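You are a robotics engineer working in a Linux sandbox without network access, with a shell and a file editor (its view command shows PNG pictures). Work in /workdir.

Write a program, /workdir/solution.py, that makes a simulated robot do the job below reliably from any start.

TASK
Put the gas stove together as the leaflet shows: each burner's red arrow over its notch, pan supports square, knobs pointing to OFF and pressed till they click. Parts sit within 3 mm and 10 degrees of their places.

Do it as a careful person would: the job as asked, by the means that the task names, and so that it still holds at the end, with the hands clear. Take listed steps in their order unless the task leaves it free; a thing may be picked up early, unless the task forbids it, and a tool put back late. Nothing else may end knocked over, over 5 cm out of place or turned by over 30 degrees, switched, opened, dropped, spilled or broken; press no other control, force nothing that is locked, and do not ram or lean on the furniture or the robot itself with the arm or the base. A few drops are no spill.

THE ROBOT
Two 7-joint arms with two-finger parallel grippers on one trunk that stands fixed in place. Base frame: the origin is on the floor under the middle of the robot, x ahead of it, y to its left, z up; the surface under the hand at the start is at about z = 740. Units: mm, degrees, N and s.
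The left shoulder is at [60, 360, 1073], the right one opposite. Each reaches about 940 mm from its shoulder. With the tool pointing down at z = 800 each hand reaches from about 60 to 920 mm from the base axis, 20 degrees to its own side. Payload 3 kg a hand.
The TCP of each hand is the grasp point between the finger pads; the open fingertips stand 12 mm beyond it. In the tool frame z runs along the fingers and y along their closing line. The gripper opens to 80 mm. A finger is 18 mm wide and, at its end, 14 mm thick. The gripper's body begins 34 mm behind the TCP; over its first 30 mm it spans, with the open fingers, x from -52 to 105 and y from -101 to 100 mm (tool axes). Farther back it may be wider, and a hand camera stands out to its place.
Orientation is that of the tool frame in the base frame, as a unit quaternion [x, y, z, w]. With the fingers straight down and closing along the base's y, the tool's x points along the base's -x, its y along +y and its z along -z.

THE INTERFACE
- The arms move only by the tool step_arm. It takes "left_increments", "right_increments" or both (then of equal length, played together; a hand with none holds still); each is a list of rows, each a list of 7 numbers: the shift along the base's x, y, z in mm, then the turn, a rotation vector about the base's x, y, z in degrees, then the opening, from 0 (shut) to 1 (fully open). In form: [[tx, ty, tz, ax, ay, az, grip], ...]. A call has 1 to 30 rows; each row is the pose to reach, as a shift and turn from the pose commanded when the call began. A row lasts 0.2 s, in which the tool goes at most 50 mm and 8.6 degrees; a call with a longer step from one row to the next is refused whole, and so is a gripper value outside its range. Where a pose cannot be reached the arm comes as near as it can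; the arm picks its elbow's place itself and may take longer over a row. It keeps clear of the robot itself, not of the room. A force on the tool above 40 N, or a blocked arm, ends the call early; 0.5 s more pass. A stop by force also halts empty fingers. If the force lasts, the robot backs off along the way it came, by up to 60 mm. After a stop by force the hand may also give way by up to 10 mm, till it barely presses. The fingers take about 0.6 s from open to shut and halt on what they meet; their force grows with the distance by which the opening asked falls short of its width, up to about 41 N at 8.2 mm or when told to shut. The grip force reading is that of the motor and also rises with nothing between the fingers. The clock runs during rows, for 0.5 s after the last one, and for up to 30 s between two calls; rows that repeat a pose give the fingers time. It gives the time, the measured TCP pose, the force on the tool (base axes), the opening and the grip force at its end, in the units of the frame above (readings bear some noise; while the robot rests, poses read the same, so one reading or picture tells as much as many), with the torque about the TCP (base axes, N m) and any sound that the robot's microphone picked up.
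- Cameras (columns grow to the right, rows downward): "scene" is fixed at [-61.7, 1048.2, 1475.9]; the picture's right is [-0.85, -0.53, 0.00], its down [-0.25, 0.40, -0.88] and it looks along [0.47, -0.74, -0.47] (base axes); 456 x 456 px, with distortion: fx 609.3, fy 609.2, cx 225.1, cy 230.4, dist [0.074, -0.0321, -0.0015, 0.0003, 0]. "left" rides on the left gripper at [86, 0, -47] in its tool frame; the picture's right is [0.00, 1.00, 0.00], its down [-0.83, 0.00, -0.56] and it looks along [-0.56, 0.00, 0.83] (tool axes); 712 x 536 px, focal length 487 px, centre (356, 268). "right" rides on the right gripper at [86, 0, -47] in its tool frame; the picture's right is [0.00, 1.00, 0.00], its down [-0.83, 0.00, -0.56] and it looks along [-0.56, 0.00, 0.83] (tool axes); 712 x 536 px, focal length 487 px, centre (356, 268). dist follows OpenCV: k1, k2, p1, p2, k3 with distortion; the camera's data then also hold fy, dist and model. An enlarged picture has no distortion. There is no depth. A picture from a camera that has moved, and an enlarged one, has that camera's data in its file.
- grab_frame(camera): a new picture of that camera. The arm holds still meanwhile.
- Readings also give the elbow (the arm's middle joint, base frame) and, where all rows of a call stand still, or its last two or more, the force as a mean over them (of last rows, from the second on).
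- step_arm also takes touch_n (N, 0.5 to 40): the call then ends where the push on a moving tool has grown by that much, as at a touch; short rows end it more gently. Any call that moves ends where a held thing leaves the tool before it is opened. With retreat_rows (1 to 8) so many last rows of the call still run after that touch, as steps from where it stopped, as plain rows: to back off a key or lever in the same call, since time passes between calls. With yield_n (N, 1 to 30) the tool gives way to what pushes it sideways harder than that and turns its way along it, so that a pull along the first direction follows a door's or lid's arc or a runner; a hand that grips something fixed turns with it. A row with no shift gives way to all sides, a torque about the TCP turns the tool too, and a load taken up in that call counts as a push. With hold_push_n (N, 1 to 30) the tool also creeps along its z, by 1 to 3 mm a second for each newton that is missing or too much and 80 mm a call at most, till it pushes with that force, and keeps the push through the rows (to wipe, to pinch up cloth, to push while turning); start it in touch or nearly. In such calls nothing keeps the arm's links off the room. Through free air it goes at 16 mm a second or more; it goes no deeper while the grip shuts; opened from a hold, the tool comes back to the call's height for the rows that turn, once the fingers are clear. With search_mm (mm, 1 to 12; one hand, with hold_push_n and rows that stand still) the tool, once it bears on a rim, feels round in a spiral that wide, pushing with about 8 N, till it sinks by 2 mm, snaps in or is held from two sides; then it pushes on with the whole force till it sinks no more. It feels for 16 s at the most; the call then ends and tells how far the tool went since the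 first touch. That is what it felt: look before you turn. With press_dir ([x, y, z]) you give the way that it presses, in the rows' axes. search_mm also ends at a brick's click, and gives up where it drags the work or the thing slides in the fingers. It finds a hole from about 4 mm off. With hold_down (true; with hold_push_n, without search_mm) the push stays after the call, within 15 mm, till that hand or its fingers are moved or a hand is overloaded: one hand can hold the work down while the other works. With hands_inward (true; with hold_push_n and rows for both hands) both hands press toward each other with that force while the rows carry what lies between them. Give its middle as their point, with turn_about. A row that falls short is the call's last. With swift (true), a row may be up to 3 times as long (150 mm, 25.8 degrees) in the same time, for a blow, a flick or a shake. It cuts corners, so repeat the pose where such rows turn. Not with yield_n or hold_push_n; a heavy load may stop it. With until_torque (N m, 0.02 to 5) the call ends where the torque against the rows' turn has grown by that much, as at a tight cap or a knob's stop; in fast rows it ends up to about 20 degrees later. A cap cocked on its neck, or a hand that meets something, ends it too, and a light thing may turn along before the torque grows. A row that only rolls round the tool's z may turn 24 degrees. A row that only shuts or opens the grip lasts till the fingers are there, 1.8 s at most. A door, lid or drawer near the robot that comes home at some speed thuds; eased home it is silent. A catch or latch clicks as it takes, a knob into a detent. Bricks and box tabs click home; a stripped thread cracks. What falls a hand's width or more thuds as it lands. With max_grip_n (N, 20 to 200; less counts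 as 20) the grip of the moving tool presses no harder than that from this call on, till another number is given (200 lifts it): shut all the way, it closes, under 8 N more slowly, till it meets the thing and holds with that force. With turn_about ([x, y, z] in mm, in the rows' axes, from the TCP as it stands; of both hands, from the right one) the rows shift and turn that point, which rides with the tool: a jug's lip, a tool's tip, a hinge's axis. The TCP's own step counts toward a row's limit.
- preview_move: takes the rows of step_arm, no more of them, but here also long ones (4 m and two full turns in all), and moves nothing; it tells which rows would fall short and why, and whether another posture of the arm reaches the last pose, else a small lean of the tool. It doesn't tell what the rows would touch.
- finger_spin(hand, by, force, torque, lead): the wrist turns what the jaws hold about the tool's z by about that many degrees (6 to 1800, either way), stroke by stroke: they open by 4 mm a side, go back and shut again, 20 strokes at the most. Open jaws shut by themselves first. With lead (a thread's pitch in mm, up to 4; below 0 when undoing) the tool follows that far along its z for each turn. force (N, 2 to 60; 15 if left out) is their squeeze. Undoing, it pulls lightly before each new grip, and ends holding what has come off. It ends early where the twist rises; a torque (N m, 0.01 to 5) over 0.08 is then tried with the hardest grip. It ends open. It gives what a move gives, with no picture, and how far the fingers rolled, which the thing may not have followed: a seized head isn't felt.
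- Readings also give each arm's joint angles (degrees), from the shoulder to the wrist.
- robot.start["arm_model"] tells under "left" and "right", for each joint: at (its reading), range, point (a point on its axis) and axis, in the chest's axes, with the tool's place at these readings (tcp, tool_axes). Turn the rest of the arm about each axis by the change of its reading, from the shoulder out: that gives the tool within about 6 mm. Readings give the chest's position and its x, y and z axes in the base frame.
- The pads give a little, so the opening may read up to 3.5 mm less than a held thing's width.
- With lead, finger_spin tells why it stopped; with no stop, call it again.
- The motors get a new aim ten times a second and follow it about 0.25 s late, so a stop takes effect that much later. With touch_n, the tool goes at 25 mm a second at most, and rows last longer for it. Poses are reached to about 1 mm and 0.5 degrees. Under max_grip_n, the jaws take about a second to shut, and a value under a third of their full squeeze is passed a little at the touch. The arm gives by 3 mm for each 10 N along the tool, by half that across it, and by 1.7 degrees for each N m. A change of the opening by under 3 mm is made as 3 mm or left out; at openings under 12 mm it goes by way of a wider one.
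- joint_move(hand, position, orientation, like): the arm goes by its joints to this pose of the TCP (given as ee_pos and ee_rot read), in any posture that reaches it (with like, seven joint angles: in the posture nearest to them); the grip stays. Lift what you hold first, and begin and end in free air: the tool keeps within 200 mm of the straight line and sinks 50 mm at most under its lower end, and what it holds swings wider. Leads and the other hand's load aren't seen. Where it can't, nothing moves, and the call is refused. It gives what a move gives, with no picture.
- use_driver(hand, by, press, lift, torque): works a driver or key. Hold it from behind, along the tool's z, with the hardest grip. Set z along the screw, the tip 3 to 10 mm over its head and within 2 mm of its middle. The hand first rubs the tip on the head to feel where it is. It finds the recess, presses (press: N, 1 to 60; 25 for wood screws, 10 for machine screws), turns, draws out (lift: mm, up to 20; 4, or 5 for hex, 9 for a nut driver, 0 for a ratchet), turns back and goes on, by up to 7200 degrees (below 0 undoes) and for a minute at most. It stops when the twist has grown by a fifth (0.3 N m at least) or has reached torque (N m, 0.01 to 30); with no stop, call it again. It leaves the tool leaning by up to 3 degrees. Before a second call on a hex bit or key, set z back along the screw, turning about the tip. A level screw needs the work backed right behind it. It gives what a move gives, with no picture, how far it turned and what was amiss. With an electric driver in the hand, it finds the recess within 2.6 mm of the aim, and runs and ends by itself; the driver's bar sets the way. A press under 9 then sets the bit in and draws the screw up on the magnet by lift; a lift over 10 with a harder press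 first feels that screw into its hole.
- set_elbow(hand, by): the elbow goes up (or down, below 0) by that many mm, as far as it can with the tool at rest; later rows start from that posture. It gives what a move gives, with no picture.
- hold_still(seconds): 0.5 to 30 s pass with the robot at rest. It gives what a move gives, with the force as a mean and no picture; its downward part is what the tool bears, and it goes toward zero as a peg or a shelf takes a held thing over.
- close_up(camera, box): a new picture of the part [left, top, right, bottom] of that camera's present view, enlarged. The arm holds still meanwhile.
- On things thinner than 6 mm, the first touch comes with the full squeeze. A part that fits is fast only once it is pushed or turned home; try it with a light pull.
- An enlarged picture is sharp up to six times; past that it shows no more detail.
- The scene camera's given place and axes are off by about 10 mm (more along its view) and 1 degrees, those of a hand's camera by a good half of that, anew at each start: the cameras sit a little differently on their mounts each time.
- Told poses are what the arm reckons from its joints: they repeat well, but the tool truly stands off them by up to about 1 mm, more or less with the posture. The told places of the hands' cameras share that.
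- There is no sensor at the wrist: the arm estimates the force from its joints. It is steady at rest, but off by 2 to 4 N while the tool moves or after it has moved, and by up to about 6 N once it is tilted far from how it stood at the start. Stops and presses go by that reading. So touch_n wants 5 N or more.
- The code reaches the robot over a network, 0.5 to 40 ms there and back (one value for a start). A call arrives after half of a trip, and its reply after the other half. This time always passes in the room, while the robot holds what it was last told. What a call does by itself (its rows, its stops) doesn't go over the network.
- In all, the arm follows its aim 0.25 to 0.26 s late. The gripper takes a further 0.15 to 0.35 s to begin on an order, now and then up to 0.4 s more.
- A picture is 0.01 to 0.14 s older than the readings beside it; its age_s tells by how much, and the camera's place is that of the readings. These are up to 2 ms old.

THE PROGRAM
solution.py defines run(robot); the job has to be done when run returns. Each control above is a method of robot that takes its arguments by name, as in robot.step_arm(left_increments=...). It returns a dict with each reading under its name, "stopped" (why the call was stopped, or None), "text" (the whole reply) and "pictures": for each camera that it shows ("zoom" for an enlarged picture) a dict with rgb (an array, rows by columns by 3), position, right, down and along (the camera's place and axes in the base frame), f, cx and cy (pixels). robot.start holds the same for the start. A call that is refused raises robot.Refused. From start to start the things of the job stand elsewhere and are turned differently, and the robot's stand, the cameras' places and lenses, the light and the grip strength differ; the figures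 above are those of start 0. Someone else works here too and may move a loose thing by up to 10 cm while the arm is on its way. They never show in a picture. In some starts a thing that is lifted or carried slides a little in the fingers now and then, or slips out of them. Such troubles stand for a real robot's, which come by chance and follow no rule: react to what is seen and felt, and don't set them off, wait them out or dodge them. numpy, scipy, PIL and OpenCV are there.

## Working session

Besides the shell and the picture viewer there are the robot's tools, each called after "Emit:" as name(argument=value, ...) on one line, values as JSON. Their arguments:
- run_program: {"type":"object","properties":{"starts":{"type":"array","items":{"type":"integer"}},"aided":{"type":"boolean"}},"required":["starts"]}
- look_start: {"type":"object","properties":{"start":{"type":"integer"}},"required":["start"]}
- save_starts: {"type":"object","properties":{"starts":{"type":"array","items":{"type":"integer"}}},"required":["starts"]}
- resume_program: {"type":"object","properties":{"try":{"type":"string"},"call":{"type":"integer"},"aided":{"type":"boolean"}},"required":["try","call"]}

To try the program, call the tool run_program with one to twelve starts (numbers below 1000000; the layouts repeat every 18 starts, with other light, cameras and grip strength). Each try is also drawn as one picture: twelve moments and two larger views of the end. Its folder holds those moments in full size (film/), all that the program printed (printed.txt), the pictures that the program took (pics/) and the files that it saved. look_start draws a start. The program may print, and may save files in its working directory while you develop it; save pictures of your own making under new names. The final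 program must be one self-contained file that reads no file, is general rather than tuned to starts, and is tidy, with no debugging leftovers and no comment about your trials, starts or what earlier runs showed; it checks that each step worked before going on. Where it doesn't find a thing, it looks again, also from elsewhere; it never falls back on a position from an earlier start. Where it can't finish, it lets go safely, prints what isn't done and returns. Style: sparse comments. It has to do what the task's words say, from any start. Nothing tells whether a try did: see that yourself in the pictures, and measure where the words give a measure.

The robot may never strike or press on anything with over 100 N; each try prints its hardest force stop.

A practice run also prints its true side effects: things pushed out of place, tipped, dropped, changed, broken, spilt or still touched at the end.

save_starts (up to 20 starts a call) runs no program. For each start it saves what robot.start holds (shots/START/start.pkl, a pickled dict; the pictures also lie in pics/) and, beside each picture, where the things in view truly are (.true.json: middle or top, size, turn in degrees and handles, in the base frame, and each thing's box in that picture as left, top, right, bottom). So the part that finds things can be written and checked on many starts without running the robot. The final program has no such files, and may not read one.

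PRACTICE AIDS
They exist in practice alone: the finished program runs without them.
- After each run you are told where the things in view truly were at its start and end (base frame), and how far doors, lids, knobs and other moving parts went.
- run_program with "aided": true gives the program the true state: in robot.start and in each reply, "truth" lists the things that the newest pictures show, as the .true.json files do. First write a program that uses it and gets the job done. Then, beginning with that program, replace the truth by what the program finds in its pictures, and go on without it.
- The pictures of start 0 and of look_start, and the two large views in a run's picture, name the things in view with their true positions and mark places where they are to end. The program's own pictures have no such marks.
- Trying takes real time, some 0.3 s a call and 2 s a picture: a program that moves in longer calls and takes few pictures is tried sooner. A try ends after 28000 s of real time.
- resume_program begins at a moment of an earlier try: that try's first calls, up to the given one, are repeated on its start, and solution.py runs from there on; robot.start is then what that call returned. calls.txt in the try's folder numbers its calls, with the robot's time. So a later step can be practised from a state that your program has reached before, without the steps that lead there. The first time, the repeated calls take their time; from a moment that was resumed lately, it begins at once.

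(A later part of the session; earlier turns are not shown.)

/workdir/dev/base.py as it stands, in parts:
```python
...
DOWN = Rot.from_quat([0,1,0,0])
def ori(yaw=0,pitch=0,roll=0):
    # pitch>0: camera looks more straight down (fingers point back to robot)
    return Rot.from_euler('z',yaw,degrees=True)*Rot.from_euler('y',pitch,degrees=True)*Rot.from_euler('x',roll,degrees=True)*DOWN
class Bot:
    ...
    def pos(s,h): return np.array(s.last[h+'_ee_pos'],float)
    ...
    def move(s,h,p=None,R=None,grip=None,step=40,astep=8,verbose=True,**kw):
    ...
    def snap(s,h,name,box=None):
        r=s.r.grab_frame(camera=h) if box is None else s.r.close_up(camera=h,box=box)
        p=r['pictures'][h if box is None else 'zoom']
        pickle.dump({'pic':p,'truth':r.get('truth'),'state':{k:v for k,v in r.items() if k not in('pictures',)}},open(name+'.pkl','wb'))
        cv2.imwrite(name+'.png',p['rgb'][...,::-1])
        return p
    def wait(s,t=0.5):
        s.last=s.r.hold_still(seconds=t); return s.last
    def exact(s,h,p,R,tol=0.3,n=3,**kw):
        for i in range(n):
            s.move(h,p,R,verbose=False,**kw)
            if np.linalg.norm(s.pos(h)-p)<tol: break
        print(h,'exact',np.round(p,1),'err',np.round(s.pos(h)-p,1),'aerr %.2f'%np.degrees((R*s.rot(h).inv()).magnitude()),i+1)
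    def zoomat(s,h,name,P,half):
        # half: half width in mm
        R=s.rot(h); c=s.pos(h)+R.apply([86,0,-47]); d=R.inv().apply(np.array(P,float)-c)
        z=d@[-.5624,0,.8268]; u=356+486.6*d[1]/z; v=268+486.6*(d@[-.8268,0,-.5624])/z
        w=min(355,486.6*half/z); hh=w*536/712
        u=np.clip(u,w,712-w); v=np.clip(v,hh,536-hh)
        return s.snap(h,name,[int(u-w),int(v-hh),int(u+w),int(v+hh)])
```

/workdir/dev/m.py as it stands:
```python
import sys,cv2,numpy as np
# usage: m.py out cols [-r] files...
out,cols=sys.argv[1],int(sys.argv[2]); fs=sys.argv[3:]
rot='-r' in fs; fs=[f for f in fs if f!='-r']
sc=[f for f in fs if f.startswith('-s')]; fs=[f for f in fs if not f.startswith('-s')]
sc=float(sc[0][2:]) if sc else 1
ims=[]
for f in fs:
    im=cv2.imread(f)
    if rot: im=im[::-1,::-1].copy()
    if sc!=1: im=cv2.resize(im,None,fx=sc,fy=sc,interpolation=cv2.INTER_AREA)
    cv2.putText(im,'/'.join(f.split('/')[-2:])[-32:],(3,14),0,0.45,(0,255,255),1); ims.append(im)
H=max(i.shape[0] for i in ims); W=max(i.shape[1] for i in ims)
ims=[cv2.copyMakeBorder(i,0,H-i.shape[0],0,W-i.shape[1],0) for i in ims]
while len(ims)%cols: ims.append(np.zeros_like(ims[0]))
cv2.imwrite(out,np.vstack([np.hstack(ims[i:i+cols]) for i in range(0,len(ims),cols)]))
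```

```bash
cd /workdir; R=runs/004_start0; head -42 $R/printed.txt | cut -c1-190 | sed 's/F \[.*op 79.9//' ; python3 dev/m.py dev/a.png 4 -r -s0.55 $R/cal*.png $R/spinside.png;  python3 dev/m.py dev/b.png 4 -r -s0.55 $R/bl?.png $R/kn?.png $R/bs?.png $R/rg?.png; python3 dev/m.py dev/c.png 4 -r -s0.55 $R/ss?.png $R/sl?.png $R/su?.png
```

```text
left to [ 500.  400. 1100.] at [ 499.2  400.1 1100.2] aerr 0.2  None [-2.8, -19.8, -2.3, 135.4, -0.7, 64.3, -4.8]
right to [ 490.4 -150.  1035.8] at [ 490.6 -150.1 1036.1] aerr 0.3  None [15.8, -9.5, 10.0, 134.8, 1.9, 54.5, 24.6]
right to [ 595.2 -150.  1056.8] at [ 596.  -150.  1055.9] aerr 0.2  None [12.7, 20.8, 7.0, 90.3, 5.7, 92.6, 18.6]
right to [ 560.1 -185.7 1022.3] at [ 559.8 -185.5 1022.6] aerr 0.2  None [10.9, 4.5, 10.1, 118.8, -6.1, 65.6, -26.1]
right to [ 560.1 -114.3 1022.3] at [ 559.8 -113.5 1022.7] aerr 0.4  None [15.5, 6.2, 8.2, 117.7, 10.3, 59.7, 68.3]
right to [ 582.8 -232.4 1011. ] at [ 582.7 -233.2 1010.8] aerr 0.4  None [5.8, 2.4, 7.9, 124.8, -0.4, 53.1, -71.0]
right to [ 582.8  -67.6 1011. ] at [ 582.9  -67.2 1011.2] aerr 0.6  None [23.5, 12.4, 6.1, 111.5, -1.5, 56.7, 115.6]
right to [ 443.5 -150.   970.6] at [ 443.5 -149.6  970.6] aerr 0.3  None [23.9, -15.4, 4.9, 157.9, -23.4, 21.0, 49.5]
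right to [ 546.6 -150.   887. ] at [ 547.1 -150.4  886.5] aerr 0.5  None [24.0, 13.6, -0.7, 131.3, 0.6, 35.1, 22.4]
right to [ 545.8 -148.6  887. ] at [ 546.  -148.5  887.3] aerr 0.2  None [16.3, 13.6, 7.1, 131.3, -2.9, 35.3, -34.3]
right to [ 545.8 -151.4  887. ] at [ 545.7 -151.1  887.4] aerr 0.3  None [30.8, 13.4, -7.4, 131.6, 2.6, 35.3, 81.6]
right to [ 577.4 -150.   889. ] at [ 577.4 -150.2  888.5] aerr 0.2  None [18.8, 28.3, 0.8, 104.5, 8.4, 71.2, 15.3]
right to [ 678.3 -280.   939.7] at [ 678.1 -280.   940.6] aerr 0.3  None [10.4, 29.4, -4.3, 94.4, 4.2, 71.3, 4.4]
right to [ 621.4 -280.   928.9] at [ 621.8 -280.4  928.9] aerr 0.3  None [14.6, 10.3, -6.4, 133.9, -2.9, 20.8, 11.2]
right to [ 655.3 -294.7  938.1] at [ 655.1 -294.9  937.8] aerr 0.3  None [5.5, 17.7, 0.8, 115.7, -0.5, 46.5, -38.7]
right to [678.3 -20.  939.7] at [677.6 -19.4 939.2] aerr 0.3  None [25.6, 45.2, 2.3, 68.3, 5.2, 80.0, 26.1]
right to [621.4 -20.  928.9] at [621.2 -19.8 929.2] aerr 0.3  None [37.0, 23.2, -5.1, 112.9, -11.7, 31.7, 41.5]
right to [655.3 -34.7 938.1] at [655.7 -35.1 938.5] aerr 0.2  None [21.9, 30.5, 7.8, 95.7, -4.9, 53.9, -13.5]
right to [ 462.9 -150.   904.3] at [ 463.4 -149.5  903.7] aerr 0.1  None [38.5, 0.1, -17.1, 150.8, -85.3, 10.4, 103.9]
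right to [ 520. -150.  950.] at [ 520.  -150.4  950.5] aerr 0.3  None [41.3, 2.9, -16.8, 134.7, 1.5, 42.8, 23.4]
right to [465.   36.  932.9] at [464.5  36.1 932.7] aerr 0.4  None [47.5, 28.5, -11.3, 98.8, 24.6, 83.0, 26.4]
right to [375.6  36.  932.6] at [375.7  36.3 932.8] aerr 0.2  None [61.3, 6.3, -10.8, 132.5, 7.2, 45.0, 45.4]
right to [376.8 -40.6 915. ] at [376.7 -41.4 914.8] aerr 0.3  None [57.2, -3.7, -12.2, 153.3, 5.3, 20.5, -19.8]
right to [413.3 -52.1 915. ] at [412.6 -51.1 915.1] aerr 0.3  None [56.4, -0.3, -15.6, 147.7, 15.5, 26.1, -57.7]
right to [ 489.  -168.   927.9] at [ 488.3 -169.1  927.8] aerr 0.4  None [48.1, 18.9, -30.2, 116.9, 19.0, 81.0, 7.7]
right to [ 399.6 -168.   927.6] at [ 399.7 -167.6  927.9] aerr 0.3  None [54.0, -12.0, -26.1, 154.0, -4.5, 41.1, 32.3]
right to [ 400.8 -244.6  910. ] at [ 400.3 -243.9  909.6] aerr 0.4  None [55.0, -21.9, -45.5, 167.1, -20.8, 23.3, -30.8]
right to [400.8 -91.4 910. ] at [400.5 -91.2 910.3] aerr 0.3  None [39.4, -2.1, 1.0, 147.9, -16.7, 37.2, 114.2]
right to [ 473.  -334.   932.9] at [ 472.4 -333.8  933.3] aerr 0.4  None [28.5, 9.8, -26.3, 127.1, 5.5, 78.2, -1.5]
right to [ 383.6 -334.   932.6] at [ 384.7 -334.   932.7] aerr 0.3  None [24.7, -24.5, -22.7, 164.3, -13.0, 44.3, 13.8]
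right to [ 384.8 -410.6  915. ] at [ 384.8 -410.8  915.1] aerr 0.5  None [28.8, -31.3, -51.3, 169.3, -26.4, 32.2, -56.3]
right to [ 384.8 -257.4  915. ] at [ 384.7 -257.2  915.1] aerr 0.5  None [20.4, -19.6, -1.1, 166.8, -18.8, 32.3, 95.6]
right to [ 545.  -533.   918.9] at [ 544.8 -532.9  919.1] aerr 0.3  None [10.3, 27.5, -29.5, 106.4, 1.9, 81.5, -21.0]
right to [ 455.6 -533.   918.6] at [ 455.9 -533.   918.7] aerr 0.1  None [10.9, -3.4, -34.3, 146.5, -5.9, 41.0, -18.8]
right to [ 456.8 -609.6  901. ] at [ 456.7 -609.6  901.4] aerr 0.1  None [4.7, 4.9, -38.4, 142.0, 22.2, 36.8, -111.7]
right to [ 456.8 -456.4  901. ] at [ 456.8 -456.5  900.4] aerr 0.4  None [-3.8, -6.8, -10.5, 158.3, -22.7, 22.7, 66.4]
right to [ 560. -560.  950.] at [ 560.1 -560.   950.4] aerr 0.6  None [-4.9, 8.2, -17.1, 127.7, 3.4, 44.9, -24.5]
right to [ 759.4 -512.   977.3] at [ 759.4 -512.1  978.3] aerr 0.5  None [-1.8, 43.2, -15.1, 67.7, 7.9, 79.6, -15.5]
right to [ 638.3 -550.7  897.7] at [ 637.7 -551.1  897.4] aerr 0.4  None [-27.5, 19.9, 11.9, 126.6, 55.8, 12.6, -82.9]
right to [ 747.8 -411.2  948.6] at [ 747.7 -412.   947.5] aerr 0.3  None [28.7, 35.0, -36.8, 97.4, 15.2, 48.9, 48.8]
right to [ 711.8 -624.2  925.6] at [ 711.6 -624.   925.2] aerr 0.8  None [-21.5, 34.2, -5.0, 93.0, 28.2, 51.6, -93.6]
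right to [ 660.  -420.8  897.7] at [ 660.7 -420.3  897.7] aerr 0.4  None [47.4, 30.4, -46.4, 131.1, 34.5, 3.6, 7.9]
```

View /workdir/dev/a.png

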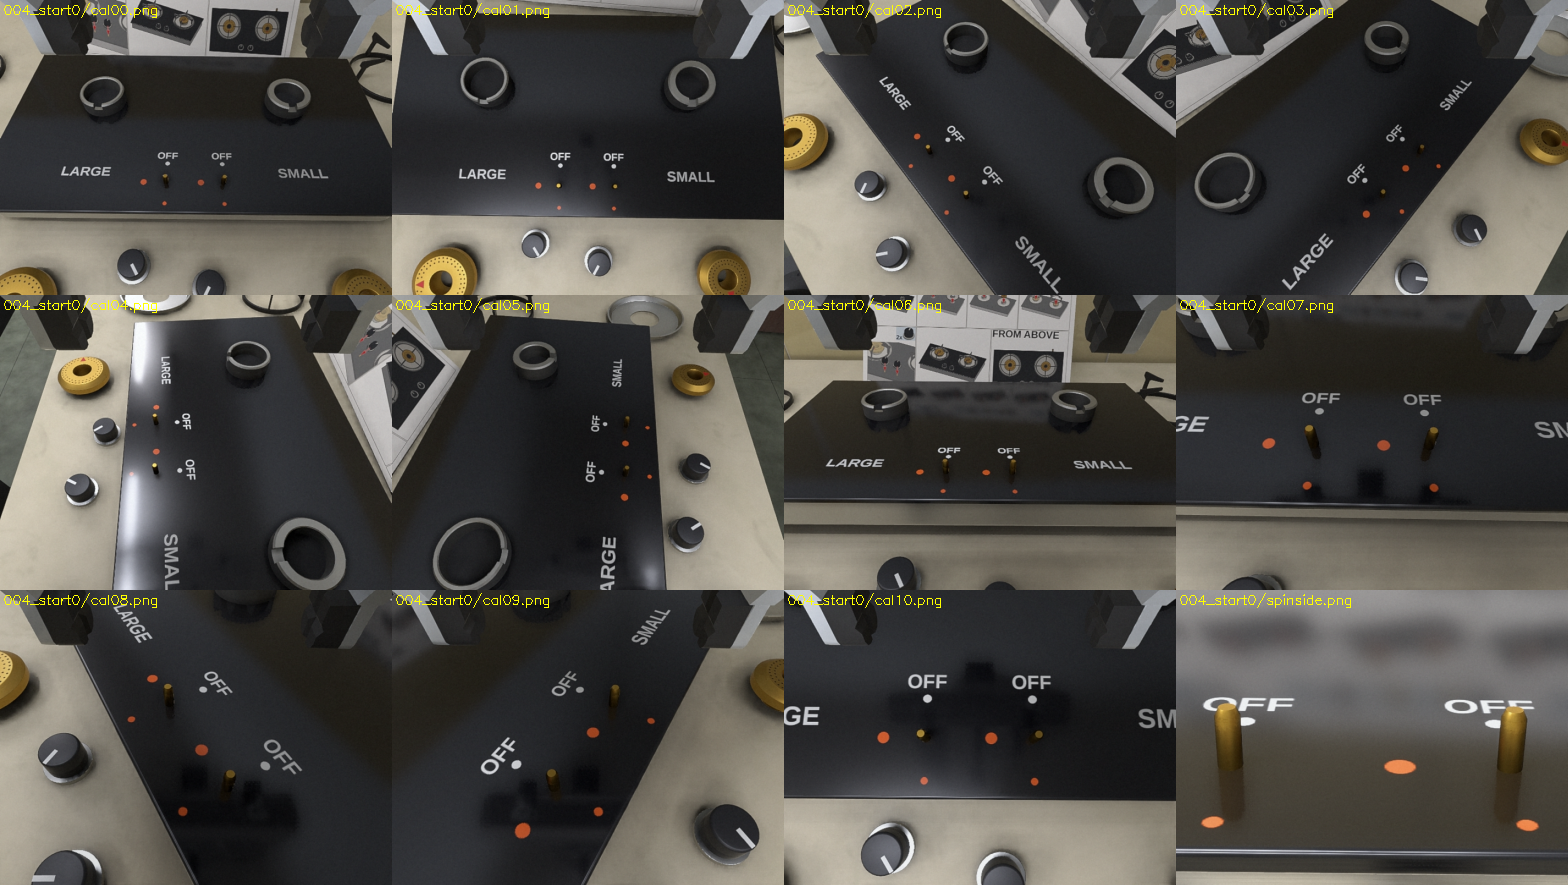

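View /workdir/dev/b.png

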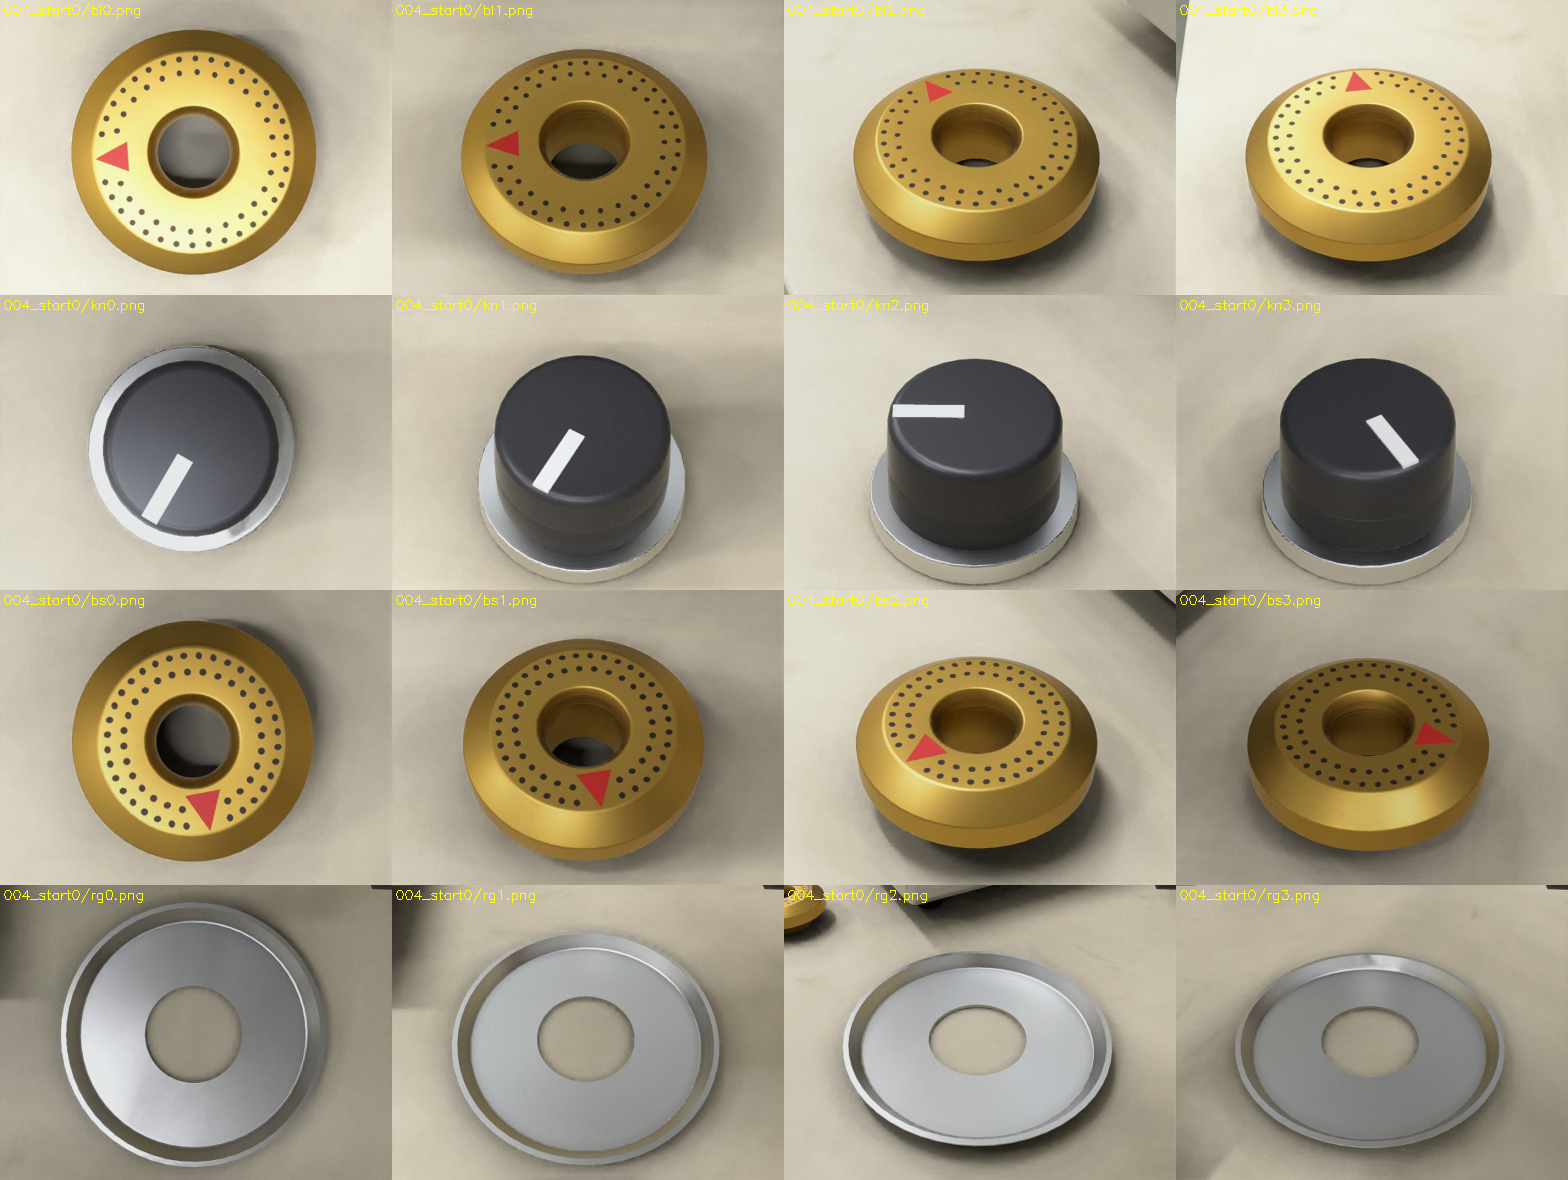

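View /workdir/dev/c.png

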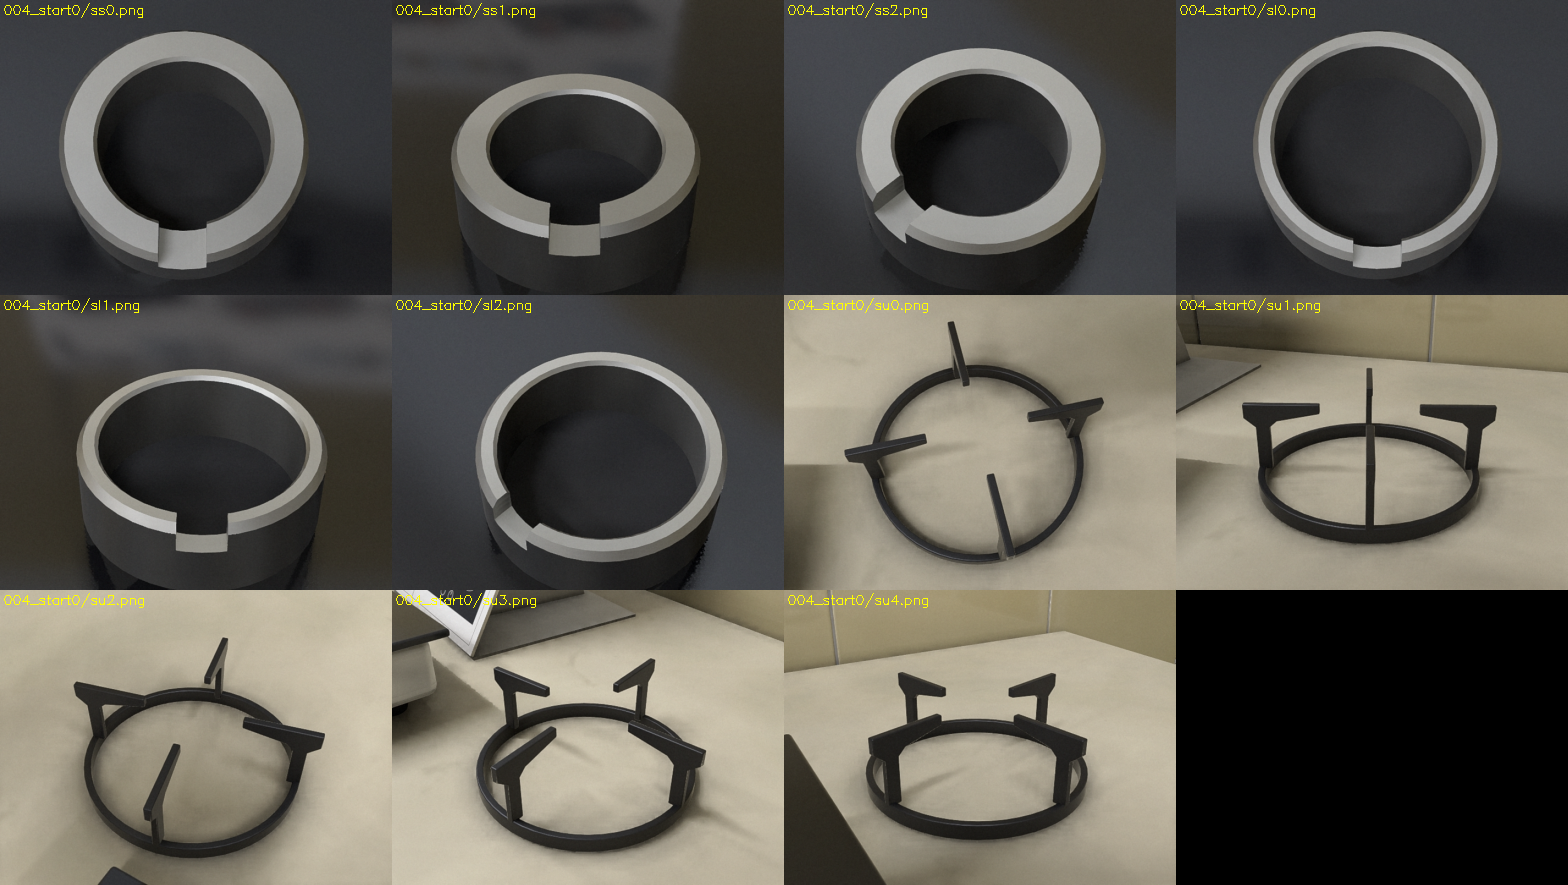

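```bash
cd /workdir; cat > dev/g.py <<'E'
import numpy as np, cv2, pickle
from scipy.spatial.transform import Rotation as Rot
from scipy.optimize import least_squares
from scipy.ndimage import map_coordinates
class Cam:
    def __init__(s,pic,cal=np.zeros(6)):
        s.pic=pic; s.rgb=pic['rgb']
        M=np.stack([pic['right'],pic['down'],pic['along']],1); U,_,V=np.linalg.svd(M); s.R0=U@V; s.c0=np.array(pic['position'],float)
        s.f,s.cx,s.cy=pic['f'],pic['cx'],pic['cy']; s.set(cal)
    def set(s,cal):
        s.c=s.c0+s.R0@cal[:3]; s.R=s.R0@Rot.from_rotvec(np.radians(cal[3:])).as_matrix(); return s
    def proj(s,P):
        q=(np.asarray(P,float)-s.c)@s.R
        return q[...,:2]/q[...,2:]*s.f+[s.cx-.5,s.cy-.5]
    def ray(s,uv):
        uv=np.asarray(uv,float); q=(uv-[s.cx-.5,s.cy-.5])/s.f
        return np.concatenate([q,np.ones_like(q[...,:1])],-1)@s.R.T
    def onz(s,uv,z):
        d=s.ray(uv); return s.c+d*((z-s.c[2])/d[...,2:])
def load(n,cal=np.zeros(6)): return Cam(pickle.load(open(n+'.pkl','rb'))['pic'],cal)
def rect(cam,O,ex,ey,w,h,res):
    # image whose right = ex, up = ey, centred at O
    a=(np.arange(int(w/res))+.5)*res-w/2; b=h/2-(np.arange(int(h/res))+.5)*res
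    P=np.array(O,float)+a[None,:,None]*np.array(ex,float)+b[:,None,None]*np.array(ey,float)
    uv=cam.proj(P).astype(np.float32)
    return cv2.remap(cam.rgb,uv[...,0],uv[...,1],cv2.INTER_LINEAR)
def grid(im,w,h,res,step=5,lab=10):
    im=im.copy(); o=im.copy()
    for a in np.arange(-int(w/2/step)*step,w/2,step):
        u=int((a+w/2)/res); cv2.line(o,(u,0),(u,im.shape[0]),(0,255,255) if a%lab==0 else (0,120,255),1)
    for a in np.arange(-int(h/2/step)*step,h/2,step):
        v=int((h/2-a)/res); cv2.line(o,(0,v),(im.shape[1],v),(0,255,255) if a%lab==0 else (0,120,255),1)
    im=cv2.addWeighted(im,.7,o,.3,0)
    for a in np.arange(-int(w/2/lab)*lab,w/2,lab): cv2.putText(im,str(int(a)),(int((a+w/2)/res)-8,12),0,.35,(255,255,0),1)
    for a in np.arange(-int(h/2/lab)*lab,h/2,lab): cv2.putText(im,str(int(a)),(2,int((h/2-a)/res)+4),0,.35,(255,255,0),1)
    return im
E
cat > dev/ba.py <<'E'
from g import *
R='../runs/004_start0/'
cams=[load(R+'cal%02d'%i) for i in range(11)]
def blobs(cam):
    im=cam.rgb.astype(np.float32); out=[]
    for kind,ch in (('o',im[...,0]-im[...,1]*.5-im[...,2]*.5),('w',im.min(2))):
        th=ch-cv2.morphologyEx(ch,cv2.MORPH_OPEN,np.ones((31,31)))
        n,lab,st,ce=cv2.connectedComponentsWithStats((th>45).astype(np.uint8))
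        for i in range(1,n):
            x,y,w,h,a=st[i]
            if 15<a<600 and a>0.66*w*h and x>3 and y>3:
                sub=th[y-2:y+h+2,x-2:x+w+2]; wgt=np.clip((sub-.3*sub.max())/(.4*sub.max()),0,1)
                yy,xx=np.mgrid[:sub.shape[0],:sub.shape[1]]
                out.append((kind,np.array([(wgt*xx).sum()/wgt.sum()+x-2,(wgt*yy).sum()/wgt.sum()+y-2]),wgt.sum()))
    return out
B=[blobs(c) for c in cams]
for k,uv,a in B[1]: print(k,np.round(cams[1].onz(uv,808),1),a)
P0=np.array([[545,-92,808],[545,-157,808],[520,-117,808],[520,-182,808],[570,-117,808],[570,-182,808]],float); kinds='ooooww'
cal=np.zeros(6)
for it in range(3):
    obs=[]
    for i,c in enumerate(cams):
        c.set(cal)
        for j,p in enumerate(P0):
            cand=[(np.linalg.norm(c.onz(uv,p[2])-p),uv,a) for k,uv,a in B[i] if k==kinds[j]]
            if cand:
                d,uv,a=min(cand,key=lambda t:t[0])
                if d<(14,4,2)[it]: obs.append((i,j,uv,a))
    def res(x):
        for c in cams: c.set(x[:6])
        return np.concatenate([(cams[i].proj(x[6:].reshape(-1,3)[j])-uv)*np.linalg.norm(cams[i].c-P0[j])/cams[i].f for i,j,uv,a in obs])
    s=least_squares(res,np.r_[cal,P0.ravel()],loss='soft_l1',f_scale=.3); cal=s.x[:6]; P0=s.x[6:].reshape(-1,3)
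    print(len(obs),np.round(cal,2),np.sqrt((s.fun**2).mean())); 
print(np.round(P0,2))
r=s.fun.reshape(-1,2)
for i in range(11): print(i,np.round(np.mean([r[k] for k,o in enumerate(obs) if o[0]==i],0),2),np.round(np.std([r[k] for k,o in enumerate(obs) if o[0]==i],0),2))
for i,j,uv,a in obs:
    if i==10: 
        c=cams[i]; d=P0[j]-c.c; z=d@c.R[:,2]; print(j,'r',np.sqrt(a/np.pi*z**3/c.f**2/abs(d[2])))
np.save('cal0.npy',cal)
E
cd dev; python3 ba.py
```

```text
o [ 517.9 -181.1  808. ] 37.821716
o [ 518.5 -115.7  808. ] 35.363743
o [ 543.9 -155.7  808. ] 97.53372
o [544.5 -90.1 808. ] 92.665054
o [ 544.  -182.9  808. ] 43.037582
o [ 544.7 -114.4  808. ] 45.72067
w [ 444.8 -304.5  808. ] 229.0
w [ 509.6 -136.2  808. ] 70.6544
w [510.  -87.3 808. ] 55.0137
w [510.5 -39.1 808. ] 55.553024
w [ 544.  -182.9  808. ] 31.632353
w [ 544.7 -114.5  808. ] 34.334824
w [ 556.  -264.3  808. ] 210.86363
w [558.4 -44.2 808. ] 141.31703
w [558.6 -20.6 808. ] 174.99043
w [ 568.3 -181.5  808. ] 51.82895
w [ 580.3 -189.4  808. ] 69.38144
w [ 580.6 -112.1  808. ] 172.19685
w [ 791.6 -295.   808. ] 70.46154
65 [ 0.51 -0.62 -3.15 -0.39 -0.28 -0.57] 1.0829205501464563
64 [ 0.49 -0.59 -3.13 -0.39 -0.28 -0.57] 0.14494490464080154
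64 [ 0.49 -0.59 -3.13 -0.39 -0.28 -0.57] 0.14491686212016128
[[ 545.13  -90.89  807.6 ]
 [ 545.12 -157.1   807.62]
 [ 519.05 -116.97  807.61]
 [ 519.02 -183.02  807.71]
 [ 570.1  -116.97  807.68]
 [ 570.07 -183.04  807.71]]
0 [-0.04  0.08] [0.03 0.01]
1 [ 0.2  -0.08] [0.03 0.03]
2 [0.03 0.01] [0.02 0.03]
3 [ 0.01 -0.09] [0.02 0.03]
4 [-0.04  0.12] [0.02 0.06]
5 [0.06 0.13] [0.02 0.06]
6 [-0.4  -0.34] [0.04 0.04]
7 [-0.1   0.13] [0.07 0.05]
8 [-0.   -0.01] [0.01 0.01]
9 [ 0.04 -0.  ] [0.03 0.02]
10 [ 0.16 -0.04] [0.03 0.02]
0 r 3.5809851994439414
1 r 3.6764399785618904
2 r 2.2045463483156813
3 r 2.245226626971053
4 r 2.7154139328244327
5 r 2.7018451502751777
```

```bash
cd /workdir/dev; cat > prof.py <<'E'
from g import *
from scipy.optimize import minimize
from scipy.ndimage import maximum_filter
R='../runs/004_start0/'; cal=np.load('cal0.npy')
def prep(n):
    c=load(R+n,cal); g=cv2.GaussianBlur(np.log(c.rgb.astype(np.float32)+20),(0,0),1.2)
    c.gx=cv2.Sobel(g,cv2.CV_32F,1,0)/8; c.gy=cv2.Sobel(g,cv2.CV_32F,0,1)/8; return c
th=np.linspace(0,2*np.pi,120,endpoint=False); E=np.stack([np.cos(th),np.sin(th),0*th],1); T=np.stack([-np.sin(th),np.cos(th),0*th],1)
def resp(c,xy,r,z):
    P=np.r_[xy,z]+np.asarray(r)[:,None,None]*E
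    uv=c.proj(P); t=c.proj(P+T*.1)-uv; t/=np.linalg.norm(t,axis=-1,keepdims=True)
    m=uv.astype(np.float32); gx=cv2.remap(c.gx,m[...,0],m[...,1],1); gy=cv2.remap(c.gy,m[...,0],m[...,1],1)
    g=np.linalg.norm(gx*t[...,1:]-gy*t[...,:1],axis=-1)
    return np.minimum(g,.04).mean(-1)
tiles=[]
for nm,n,xy,rr,zz in (('ss',3,[670,-280],(10,32),(805,832)),('sl',3,[670,-20],(10,32),(805,832)),('bl',4,[421,36],(8,44),(738,772)),('bs',4,[429,-334],(8,44),(738,772)),('kn',4,[445,-168],(8,22),(738,767)),('rg',4,[501,-533],(25,83),(736,756))):
    cs=[prep(nm+str(i)) for i in range(n)]
    rs=np.arange(*rr,.2); zs=np.arange(*zz,.2)
    def M(xy,zs=zs): return np.array([sum(resp(c,xy,rs,z) for c in cs) for z in zs])/n
    best=max(((M([xy[0]+dx,xy[1]+dy],zs[::3])**4).sum(),xy[0]+dx,xy[1]+dy) for dx in (np.arange(-3,4) if nm[0]=='s' else [-.5,0,.5]) for dy in (-.5,0,.5))
    o=minimize(lambda p:-(M(p,zs[::2])**4).sum()*1e4,best[1:],method='Nelder-Mead',options=dict(initial_simplex=np.array(best[1:])+[[0,0],[.3,0],[0,.3]],xatol=.03,fatol=1e9))
    m=M(o.x); pk=np.argwhere((m==maximum_filter(m,5))&(m>.4*m.max()))
    print(nm,np.round(o.x,2),[(round(rs[j],1).item(),round(zs[i],1).item(),int(m[i,j]*1000)) for i,j in sorted(pk,key=lambda k:-m[tuple(k)])[:9]])
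    tiles.append(cv2.resize(cv2.applyColorMap((m[::-1]/m.max()*255).astype(np.uint8),cv2.COLORMAP_INFERNO),None,fx=2,fy=2))
    cv2.imwrite(f'p_{nm}.png',tiles[-1])
E
time python3 prof.py; python3 m.py a.png 3 p_ss.png p_sl.png p_kn.png p_bl.png p_bs.png p_rg.png
python3 - <<'E'
from g import *
R='../runs/004_start0/'; cal=np.load('cal0.npy')
a=np.radians(13); ex=[np.sin(a),-np.cos(a),0]; 
ims=[grid(rect(load(R+'su1',cal),[806,-512,770],ex,[0,0,1],170,70,.125),170,70,.125), grid(rect(load(R+'spinside',cal),[545,-150,815],[0,-1,0],[0,0,1],85,35,.0625),85,35,.0625,1,5)]
cv2.imwrite('b.png',np.vstack(ims)[...,::-1])
E
```

```text
ss [ 673.15 -278.12] [(20.4, 826.8, 38), (28.0, 827.8, 36), (29.6, 826.0, 34), (21.4, 827.8, 33), (20.0, 828.8, 24), (29.6, 807.8, 23), (20.6, 808.0, 19), (18.6, 828.6, 18), (17.4, 831.0, 17)]
sl [673.15 -21.92] [(24.6, 826.6, 38), (28.2, 827.8, 37), (25.4, 827.6, 35), (29.6, 825.8, 34), (23.6, 829.2, 23), (29.8, 808.4, 22), (30.0, 823.2, 21), (24.4, 808.2, 21), (29.4, 823.0, 20)]
bl [420.71  35.86] [(14.8, 767.2, 40), (15.0, 767.2, 40), (14.8, 767.4, 40), (14.8, 767.6, 40), (40.8, 762.2, 39), (40.8, 761.6, 38), (33.2, 767.2, 38), (13.2, 765.2, 35), (12.4, 764.2, 33)]
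bs [ 429.02 -334.  ] [(12.8, 767.2, 39), (34.0, 761.6, 39), (25.8, 767.8, 36), (11.2, 765.8, 35), (10.4, 764.4, 32), (10.2, 763.4, 32), (34.4, 754.8, 30), (10.8, 770.2, 29), (12.8, 764.2, 29)]
kn [ 444.56 -167.8 ] [(15.4, 762.8, 34), (14.6, 763.6, 32), (19.2, 744.6, 27), (16.2, 745.6, 26), (19.6, 740.0, 26), (15.2, 743.2, 25), (15.2, 740.4, 25), (16.6, 741.2, 24), (15.8, 753.8, 23)]
rg [ 500.92 -532.72] [(71.2, 743.4, 39), (30.6, 743.0, 39), (77.0, 751.6, 38), (80.2, 751.4, 36), (29.4, 740.4, 35), (28.2, 740.0, 35), (28.2, 741.8, 33), (29.0, 744.4, 32), (81.6, 747.6, 30)]
real	2m31.673s
user	2m31.493s
sys	0m0.174s
```

View /workdir/dev/b.png

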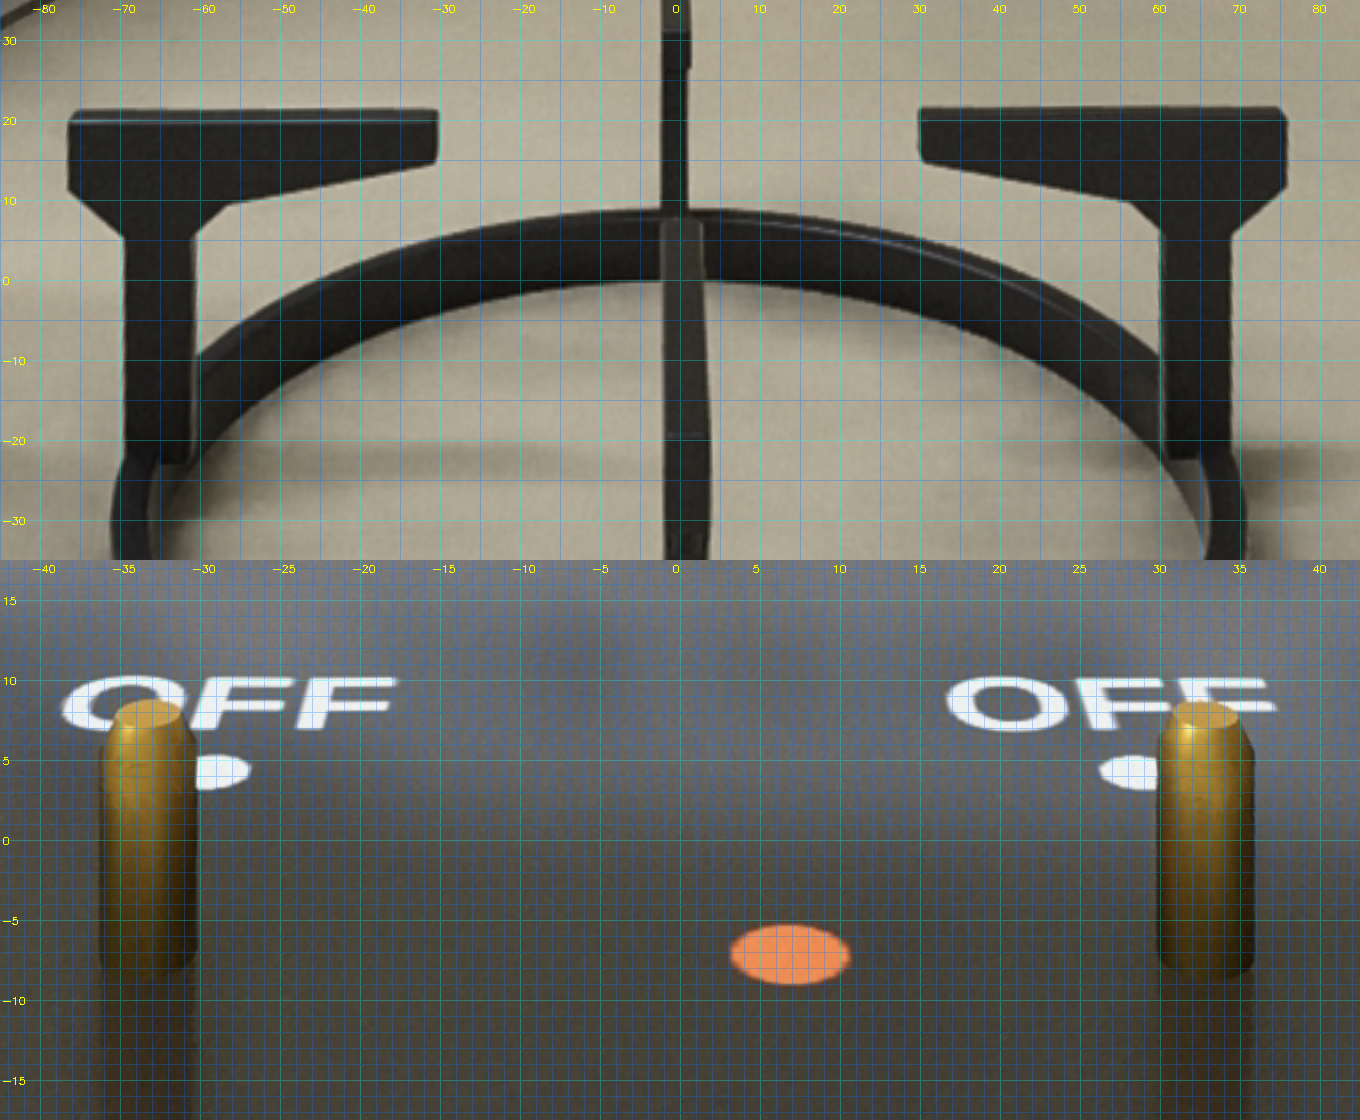

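```bash
cd /workdir; cat >> dev/base.py <<'E'
    def scene(s,name,P,half):
        p=s.r.start['pictures']['scene'] if 'scene' in s.r.start.get('pictures',{}) else None
        if p is None: p=getattr(s,'sp',None) or s.r.grab_frame(camera='scene')['pictures']['scene']
        s.sp=p
        d=np.array(P,float)-p['position']; z=d@p['along']; u=p['cx']+p['f']*(d@p['right'])/z; v=p['cy']+p['f']*(d@p['down'])/z
        w=p['f']*half/z
        return s.snap('scene',name,[int(u-w),int(v-w),int(u+w),int(v+w)])
    def jaws(s,h,mm,**kw):
        s.grip[h]=mm/80
        s.last=s.r.step_arm(**{h+'_increments':[[0,0,0,0,0,0,mm/80]]},**kw)
        print(h,'jaws',mm,'->',s.last[h+'_opening'],s.last[h+'_grip_force'],s.pos(h),'F',s.last[h+'_contact_force'],s.last['stopped'],s.last['t'])
    def tr(s,key,near):
        T=s.r.grab_frame(camera='scene')['truth']
        t=min((t for t in T if key in t['name']),key=lambda t:np.linalg.norm(np.array(t['centre'][:2])-near[:2]))
        print('   TRUTH',{k:v for k,v in t.items() if k not in('box','size')}); return t
    def extra(s):
        print('   extra',{k:v for k,v in s.last.items() if not any(k.startswith(a) for a in('left_','right_','chest','text','truth','pictures','left joints','right joints'))})
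E
cat > dev/e3.py <<'E'
def run(robot):
    b=Bot(robot); h='left'
    b.move('right',[450,-450,1050],DOWN)
    b.move(h,[537,387.5,830],DOWN,grip=.4); b.scene('g0',[537,387,880],130)
    b.move(h,[537,387.5,765],DOWN); b.move(h,[537,387.5,750],DOWN,touch_n=6,step=3); b.extra()
    z=b.pos(h)[2]
    b.move(h,[537,387.5,z+1.5],DOWN); b.scene('r0',[537,370,760],60); b.snap(h,'r0h')
    b.jaws(h,0); b.tr('ring',b.pos(h)); b.scene('r1',[537,370,760],60)
    b.move(h,[537,387.5,z+50],DOWN,step=10); b.wait(); print(b.last['text'][:330]); b.tr('ring',b.pos(h)); b.scene('r2',[537,340,800],100); b.snap(h,'r2h')
    b.move(h,[537,387.5,z+130],DOWN,step=15); b.wait(2); b.tr('ring',b.pos(h));b.scene('r3',[537,340,880],100)
    b.move(h,[537,387.5,z+5],DOWN,step=15);b.move(h,[537,387.5,z+1.5],DOWN,step=15,touch_n=6); b.jaws(h,30); b.move(h,[537,387.5,860],DOWN); b.tr('ring',b.pos(h))
    # large burner
    b.jaws(h,42)
    y=36+(-7+21+1.5*0)  # inner finger centred in the hole
    y=36+7+21
    b.move(h,[421,y,830],DOWN); b.exact(h,[421,y,790],DOWN); b.scene('b0',[421,50,780],60); b.snap(h,'b0h')
    b.move(h,[421,y,762],DOWN,touch_n=6,step=3); b.scene('b1',[421,50,780],60); b.snap(h,'b1h'); b.tr('large',b.pos(h))
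    z=b.pos(h)[2]
    b.move(h,[421,y-2,z+1],DOWN)
    b.jaws(h,0); b.tr('large',b.pos(h))
    b.move(h,[421,y-2,z+120],DOWN,step=15); b.wait(); print(b.last['text'][:330]); b.tr('large',b.pos(h)); b.snap(h,'b2h')
    b.move(h,[421,y-2,1050],DOWN,step=25); b.tr('large',b.pos(h))
    P=[421,38,1045]
    b.move('right',[421,-230,1000],Rot.from_euler('x',60,degrees=True)*ori(90)); b.wait(); b.zoomat('right','b3',P,70); b.snap('right','b3f')
    b.move(h,[421,y-2,1120],ori(0),step=25); b.wait(); b.zoomat('right','b4',[421,38,1115],70)
    b.move(h,[421,y-2,1120],ori(-90),step=25); b.wait(); b.zoomat('right','b5',[400,58,1115],70);  b.snap('right','b5f')
E
cat dev/base.py dev/e3.py > solution.py
```

```text
(no output)
```

Emit:
run_program(starts=[0], aided=true)

```text
start 0: the program ran to its end; ended at 48 s after 56 calls; force stops 0; side effects: stove large is still touched; picture: runs/005_start0/film.png
truly, at the start (base frame, mm): burner drip ring middle [537.0, 312.0, 746.0], turned 48.0 degrees; large brass burner middle [421.0, 36.0, 754.0], turned -175.0 degrees; pan support middle [802.0, 285.0, 765.0], turned 158.0 degrees; burner drip ring middle [501.0, -533.0, 746.0], turned 46.0 degrees; small brass burner middle [429.0, -334.0, 754.0], turned -79.0 degrees; pan support middle [806.0, -512.0, 765.0], turned -77.0 degrees; gas knob middle [445.0, -168.0, 752.0], turned 60.0 degrees; gas knob middle [466.0, -80.0, 752.0], turned 124.0 degrees; gas stove middle [652.0, -150.0, 784.0], turned -90.0 degrees; stove leaflet middle [937.0, -125.0, 873.0], turned -94.0 degrees
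truly, at the end (base frame, mm): burner drip ring middle [542.0, 313.0, 746.0], turned 52.0 degrees; large brass burner middle [396.0, 62.0, 1111.0], turned 96.0 degrees; pan support middle [802.0, 285.0, 765.0], turned 158.0 degrees; burner drip ring middle [501.0, -533.0, 746.0], turned 46.0 degrees; small brass burner middle [429.0, -334.0, 754.0], turned -79.0 degrees; pan support middle [806.0, -512.0, 765.0], turned -77.0 degrees; gas knob middle [445.0, -168.0, 752.0], turned 60.0 degrees; gas knob middle [466.0, -80.0, 752.0], turned 124.0 degrees; gas stove middle [652.0, -150.0, 784.0], turned -90.0 degrees
 10.8, -3.0, 142.1, -2.1, 27.0, -1.1]
   TRUTH {'name': 'burner drip ring', 'centre': [542.0, 313.0, 746.0], 'yaw': 52.0, 'tilt': 0, 'foot_top_z': [740.0, 752.0]}
left jaws 42 -> 41.8 0.1 [536.3 387.7 857.7] F [0.4, -0.6, 0.4] None 22.7
left to [421.  64. 830.] at [421.9  63.5 829.1] aerr 0.3 F [-1.0, 3.1, 0.2] T [-0.4, -0.29, -0.06] op 41.8 None [27.7, 14.4, 10.6, 143.2, -6.7, 23.2, 44.3]
left exact [421  64 790] err [-0.8  0.2 -0.9] aerr 0.26 3
left to [421.  64. 762.] at [421.3  64.2 761.9] aerr 0.2 F [1.2, -1.0, 1.7] T [0.03, 0.03, -0.16] op 41.8 None [30.9, 25.5, 6.3, 141.1, -11.2, 13.7, 47.6]
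   TRUTH {'name': 'large brass burner', 'centre': [421.0, 36.0, 754.0], 'yaw': -175.0, 'tilt': 0, 'foot_top_z': [740.0, 768.0]}
left to [421.   62.  762.9] at [420.9  62.1 763.8] aerr 0.2 F [-0.1, -0.3, 2.4] T [-0.18, -0.11, 0.1] op 41.8 None [31.1, 25.4, 6.4, 141.0, -11.1, 13.9, 47.8]
left jaws 0 -> 30.6 40.7 [421.   62.  763.9] F [0.0, 0.9, 0.1] None 32.2
   TRUTH {'name': 'large brass burner', 'centre': [422.0, 37.0, 754.0], 'yaw': -174.0, 'tilt': 0, 'foot_top_z': [740.0, 768.0]}
left to [421.   62.  881.9] at [420.7  61.2 881.1] aerr 0.4 F [-0.1, -2.5, -1.2] T [0.12, -0.13, -0.28] op 30.6 None [27.3, 6.3, 12.1, 143.5, -3.0, 30.6, 41.8]
t: 35.4
left_ee_pos: [420.6, 61.4, 881.5]
left_ee_rot: [0.0, 1.0, 0.0, 0.002]
left_contact_force: [0.8, -0.2, -1.3]
left_mean force: [0.48, -0.71, -1.21]
left_torque: [-0.16, -0.06, -0.33]
left_opening: 30.6
left_grip_force: 40.5
left_joint angles: [27.2, 6.1, 12.1, 143.8, -2.8, 30.0, 41.6]
left_elbow: [153.0, 291.8, 1378.9]
rig
   TRUTH {'name': 'large brass burner', 'centre': [421.0, 37.0, 872.0], 'yaw': -174.0, 'tilt': 0, 'foot_top_z': [858.0, 886.0]}
left to [ 421.   62. 1050.] at [ 421.2   62.1 1049.7] aerr 0.3 F [-0.8, -0.4, -2.2] T [-0.14, -0.21, 0.09] op 30.6 None [26.9, -12.5, 12.1, 135.6, 3.4, 56.6, 36.8]
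   TRUTH {'name': 'large brass burner', 'centre': [422.0, 37.0, 1040.0], 'yaw': -174.0, 'tilt': 0, 'foot_top_z': [1026.0, 1055.0]}
right to [ 421. -230. 1000.] at [ 421.2 -229.6  999.9] aerr 0.3 F [1.7, -1.7, 1.9] T [0.15, 0.02, -0.23] op 79.9 None [63.7, -41.7, -66.7, 160.4, 34.8, 41.1, -114.6]
left to [ 421.   62. 1120.] at [ 421.2   62.6 1119.9] aerr 0.3 F [-0.4, 0.3, -1.6] T [0.02, -0.18, -0.02] op 30.6 None [26.6, -15.9, 11.8, 128.2, 3.4, 67.7, 36.5]
left to [ 421.   62. 1120.] at [ 421.3   61.7 1120.7] aerr 0.5 F [-0.3, 0.7, -0.6] T [-0.02, -0.19, 0.06] op 30.6 None [36.2, -15.7, 2.9, 128.4, 1.4, 67.2, -51.6]
```

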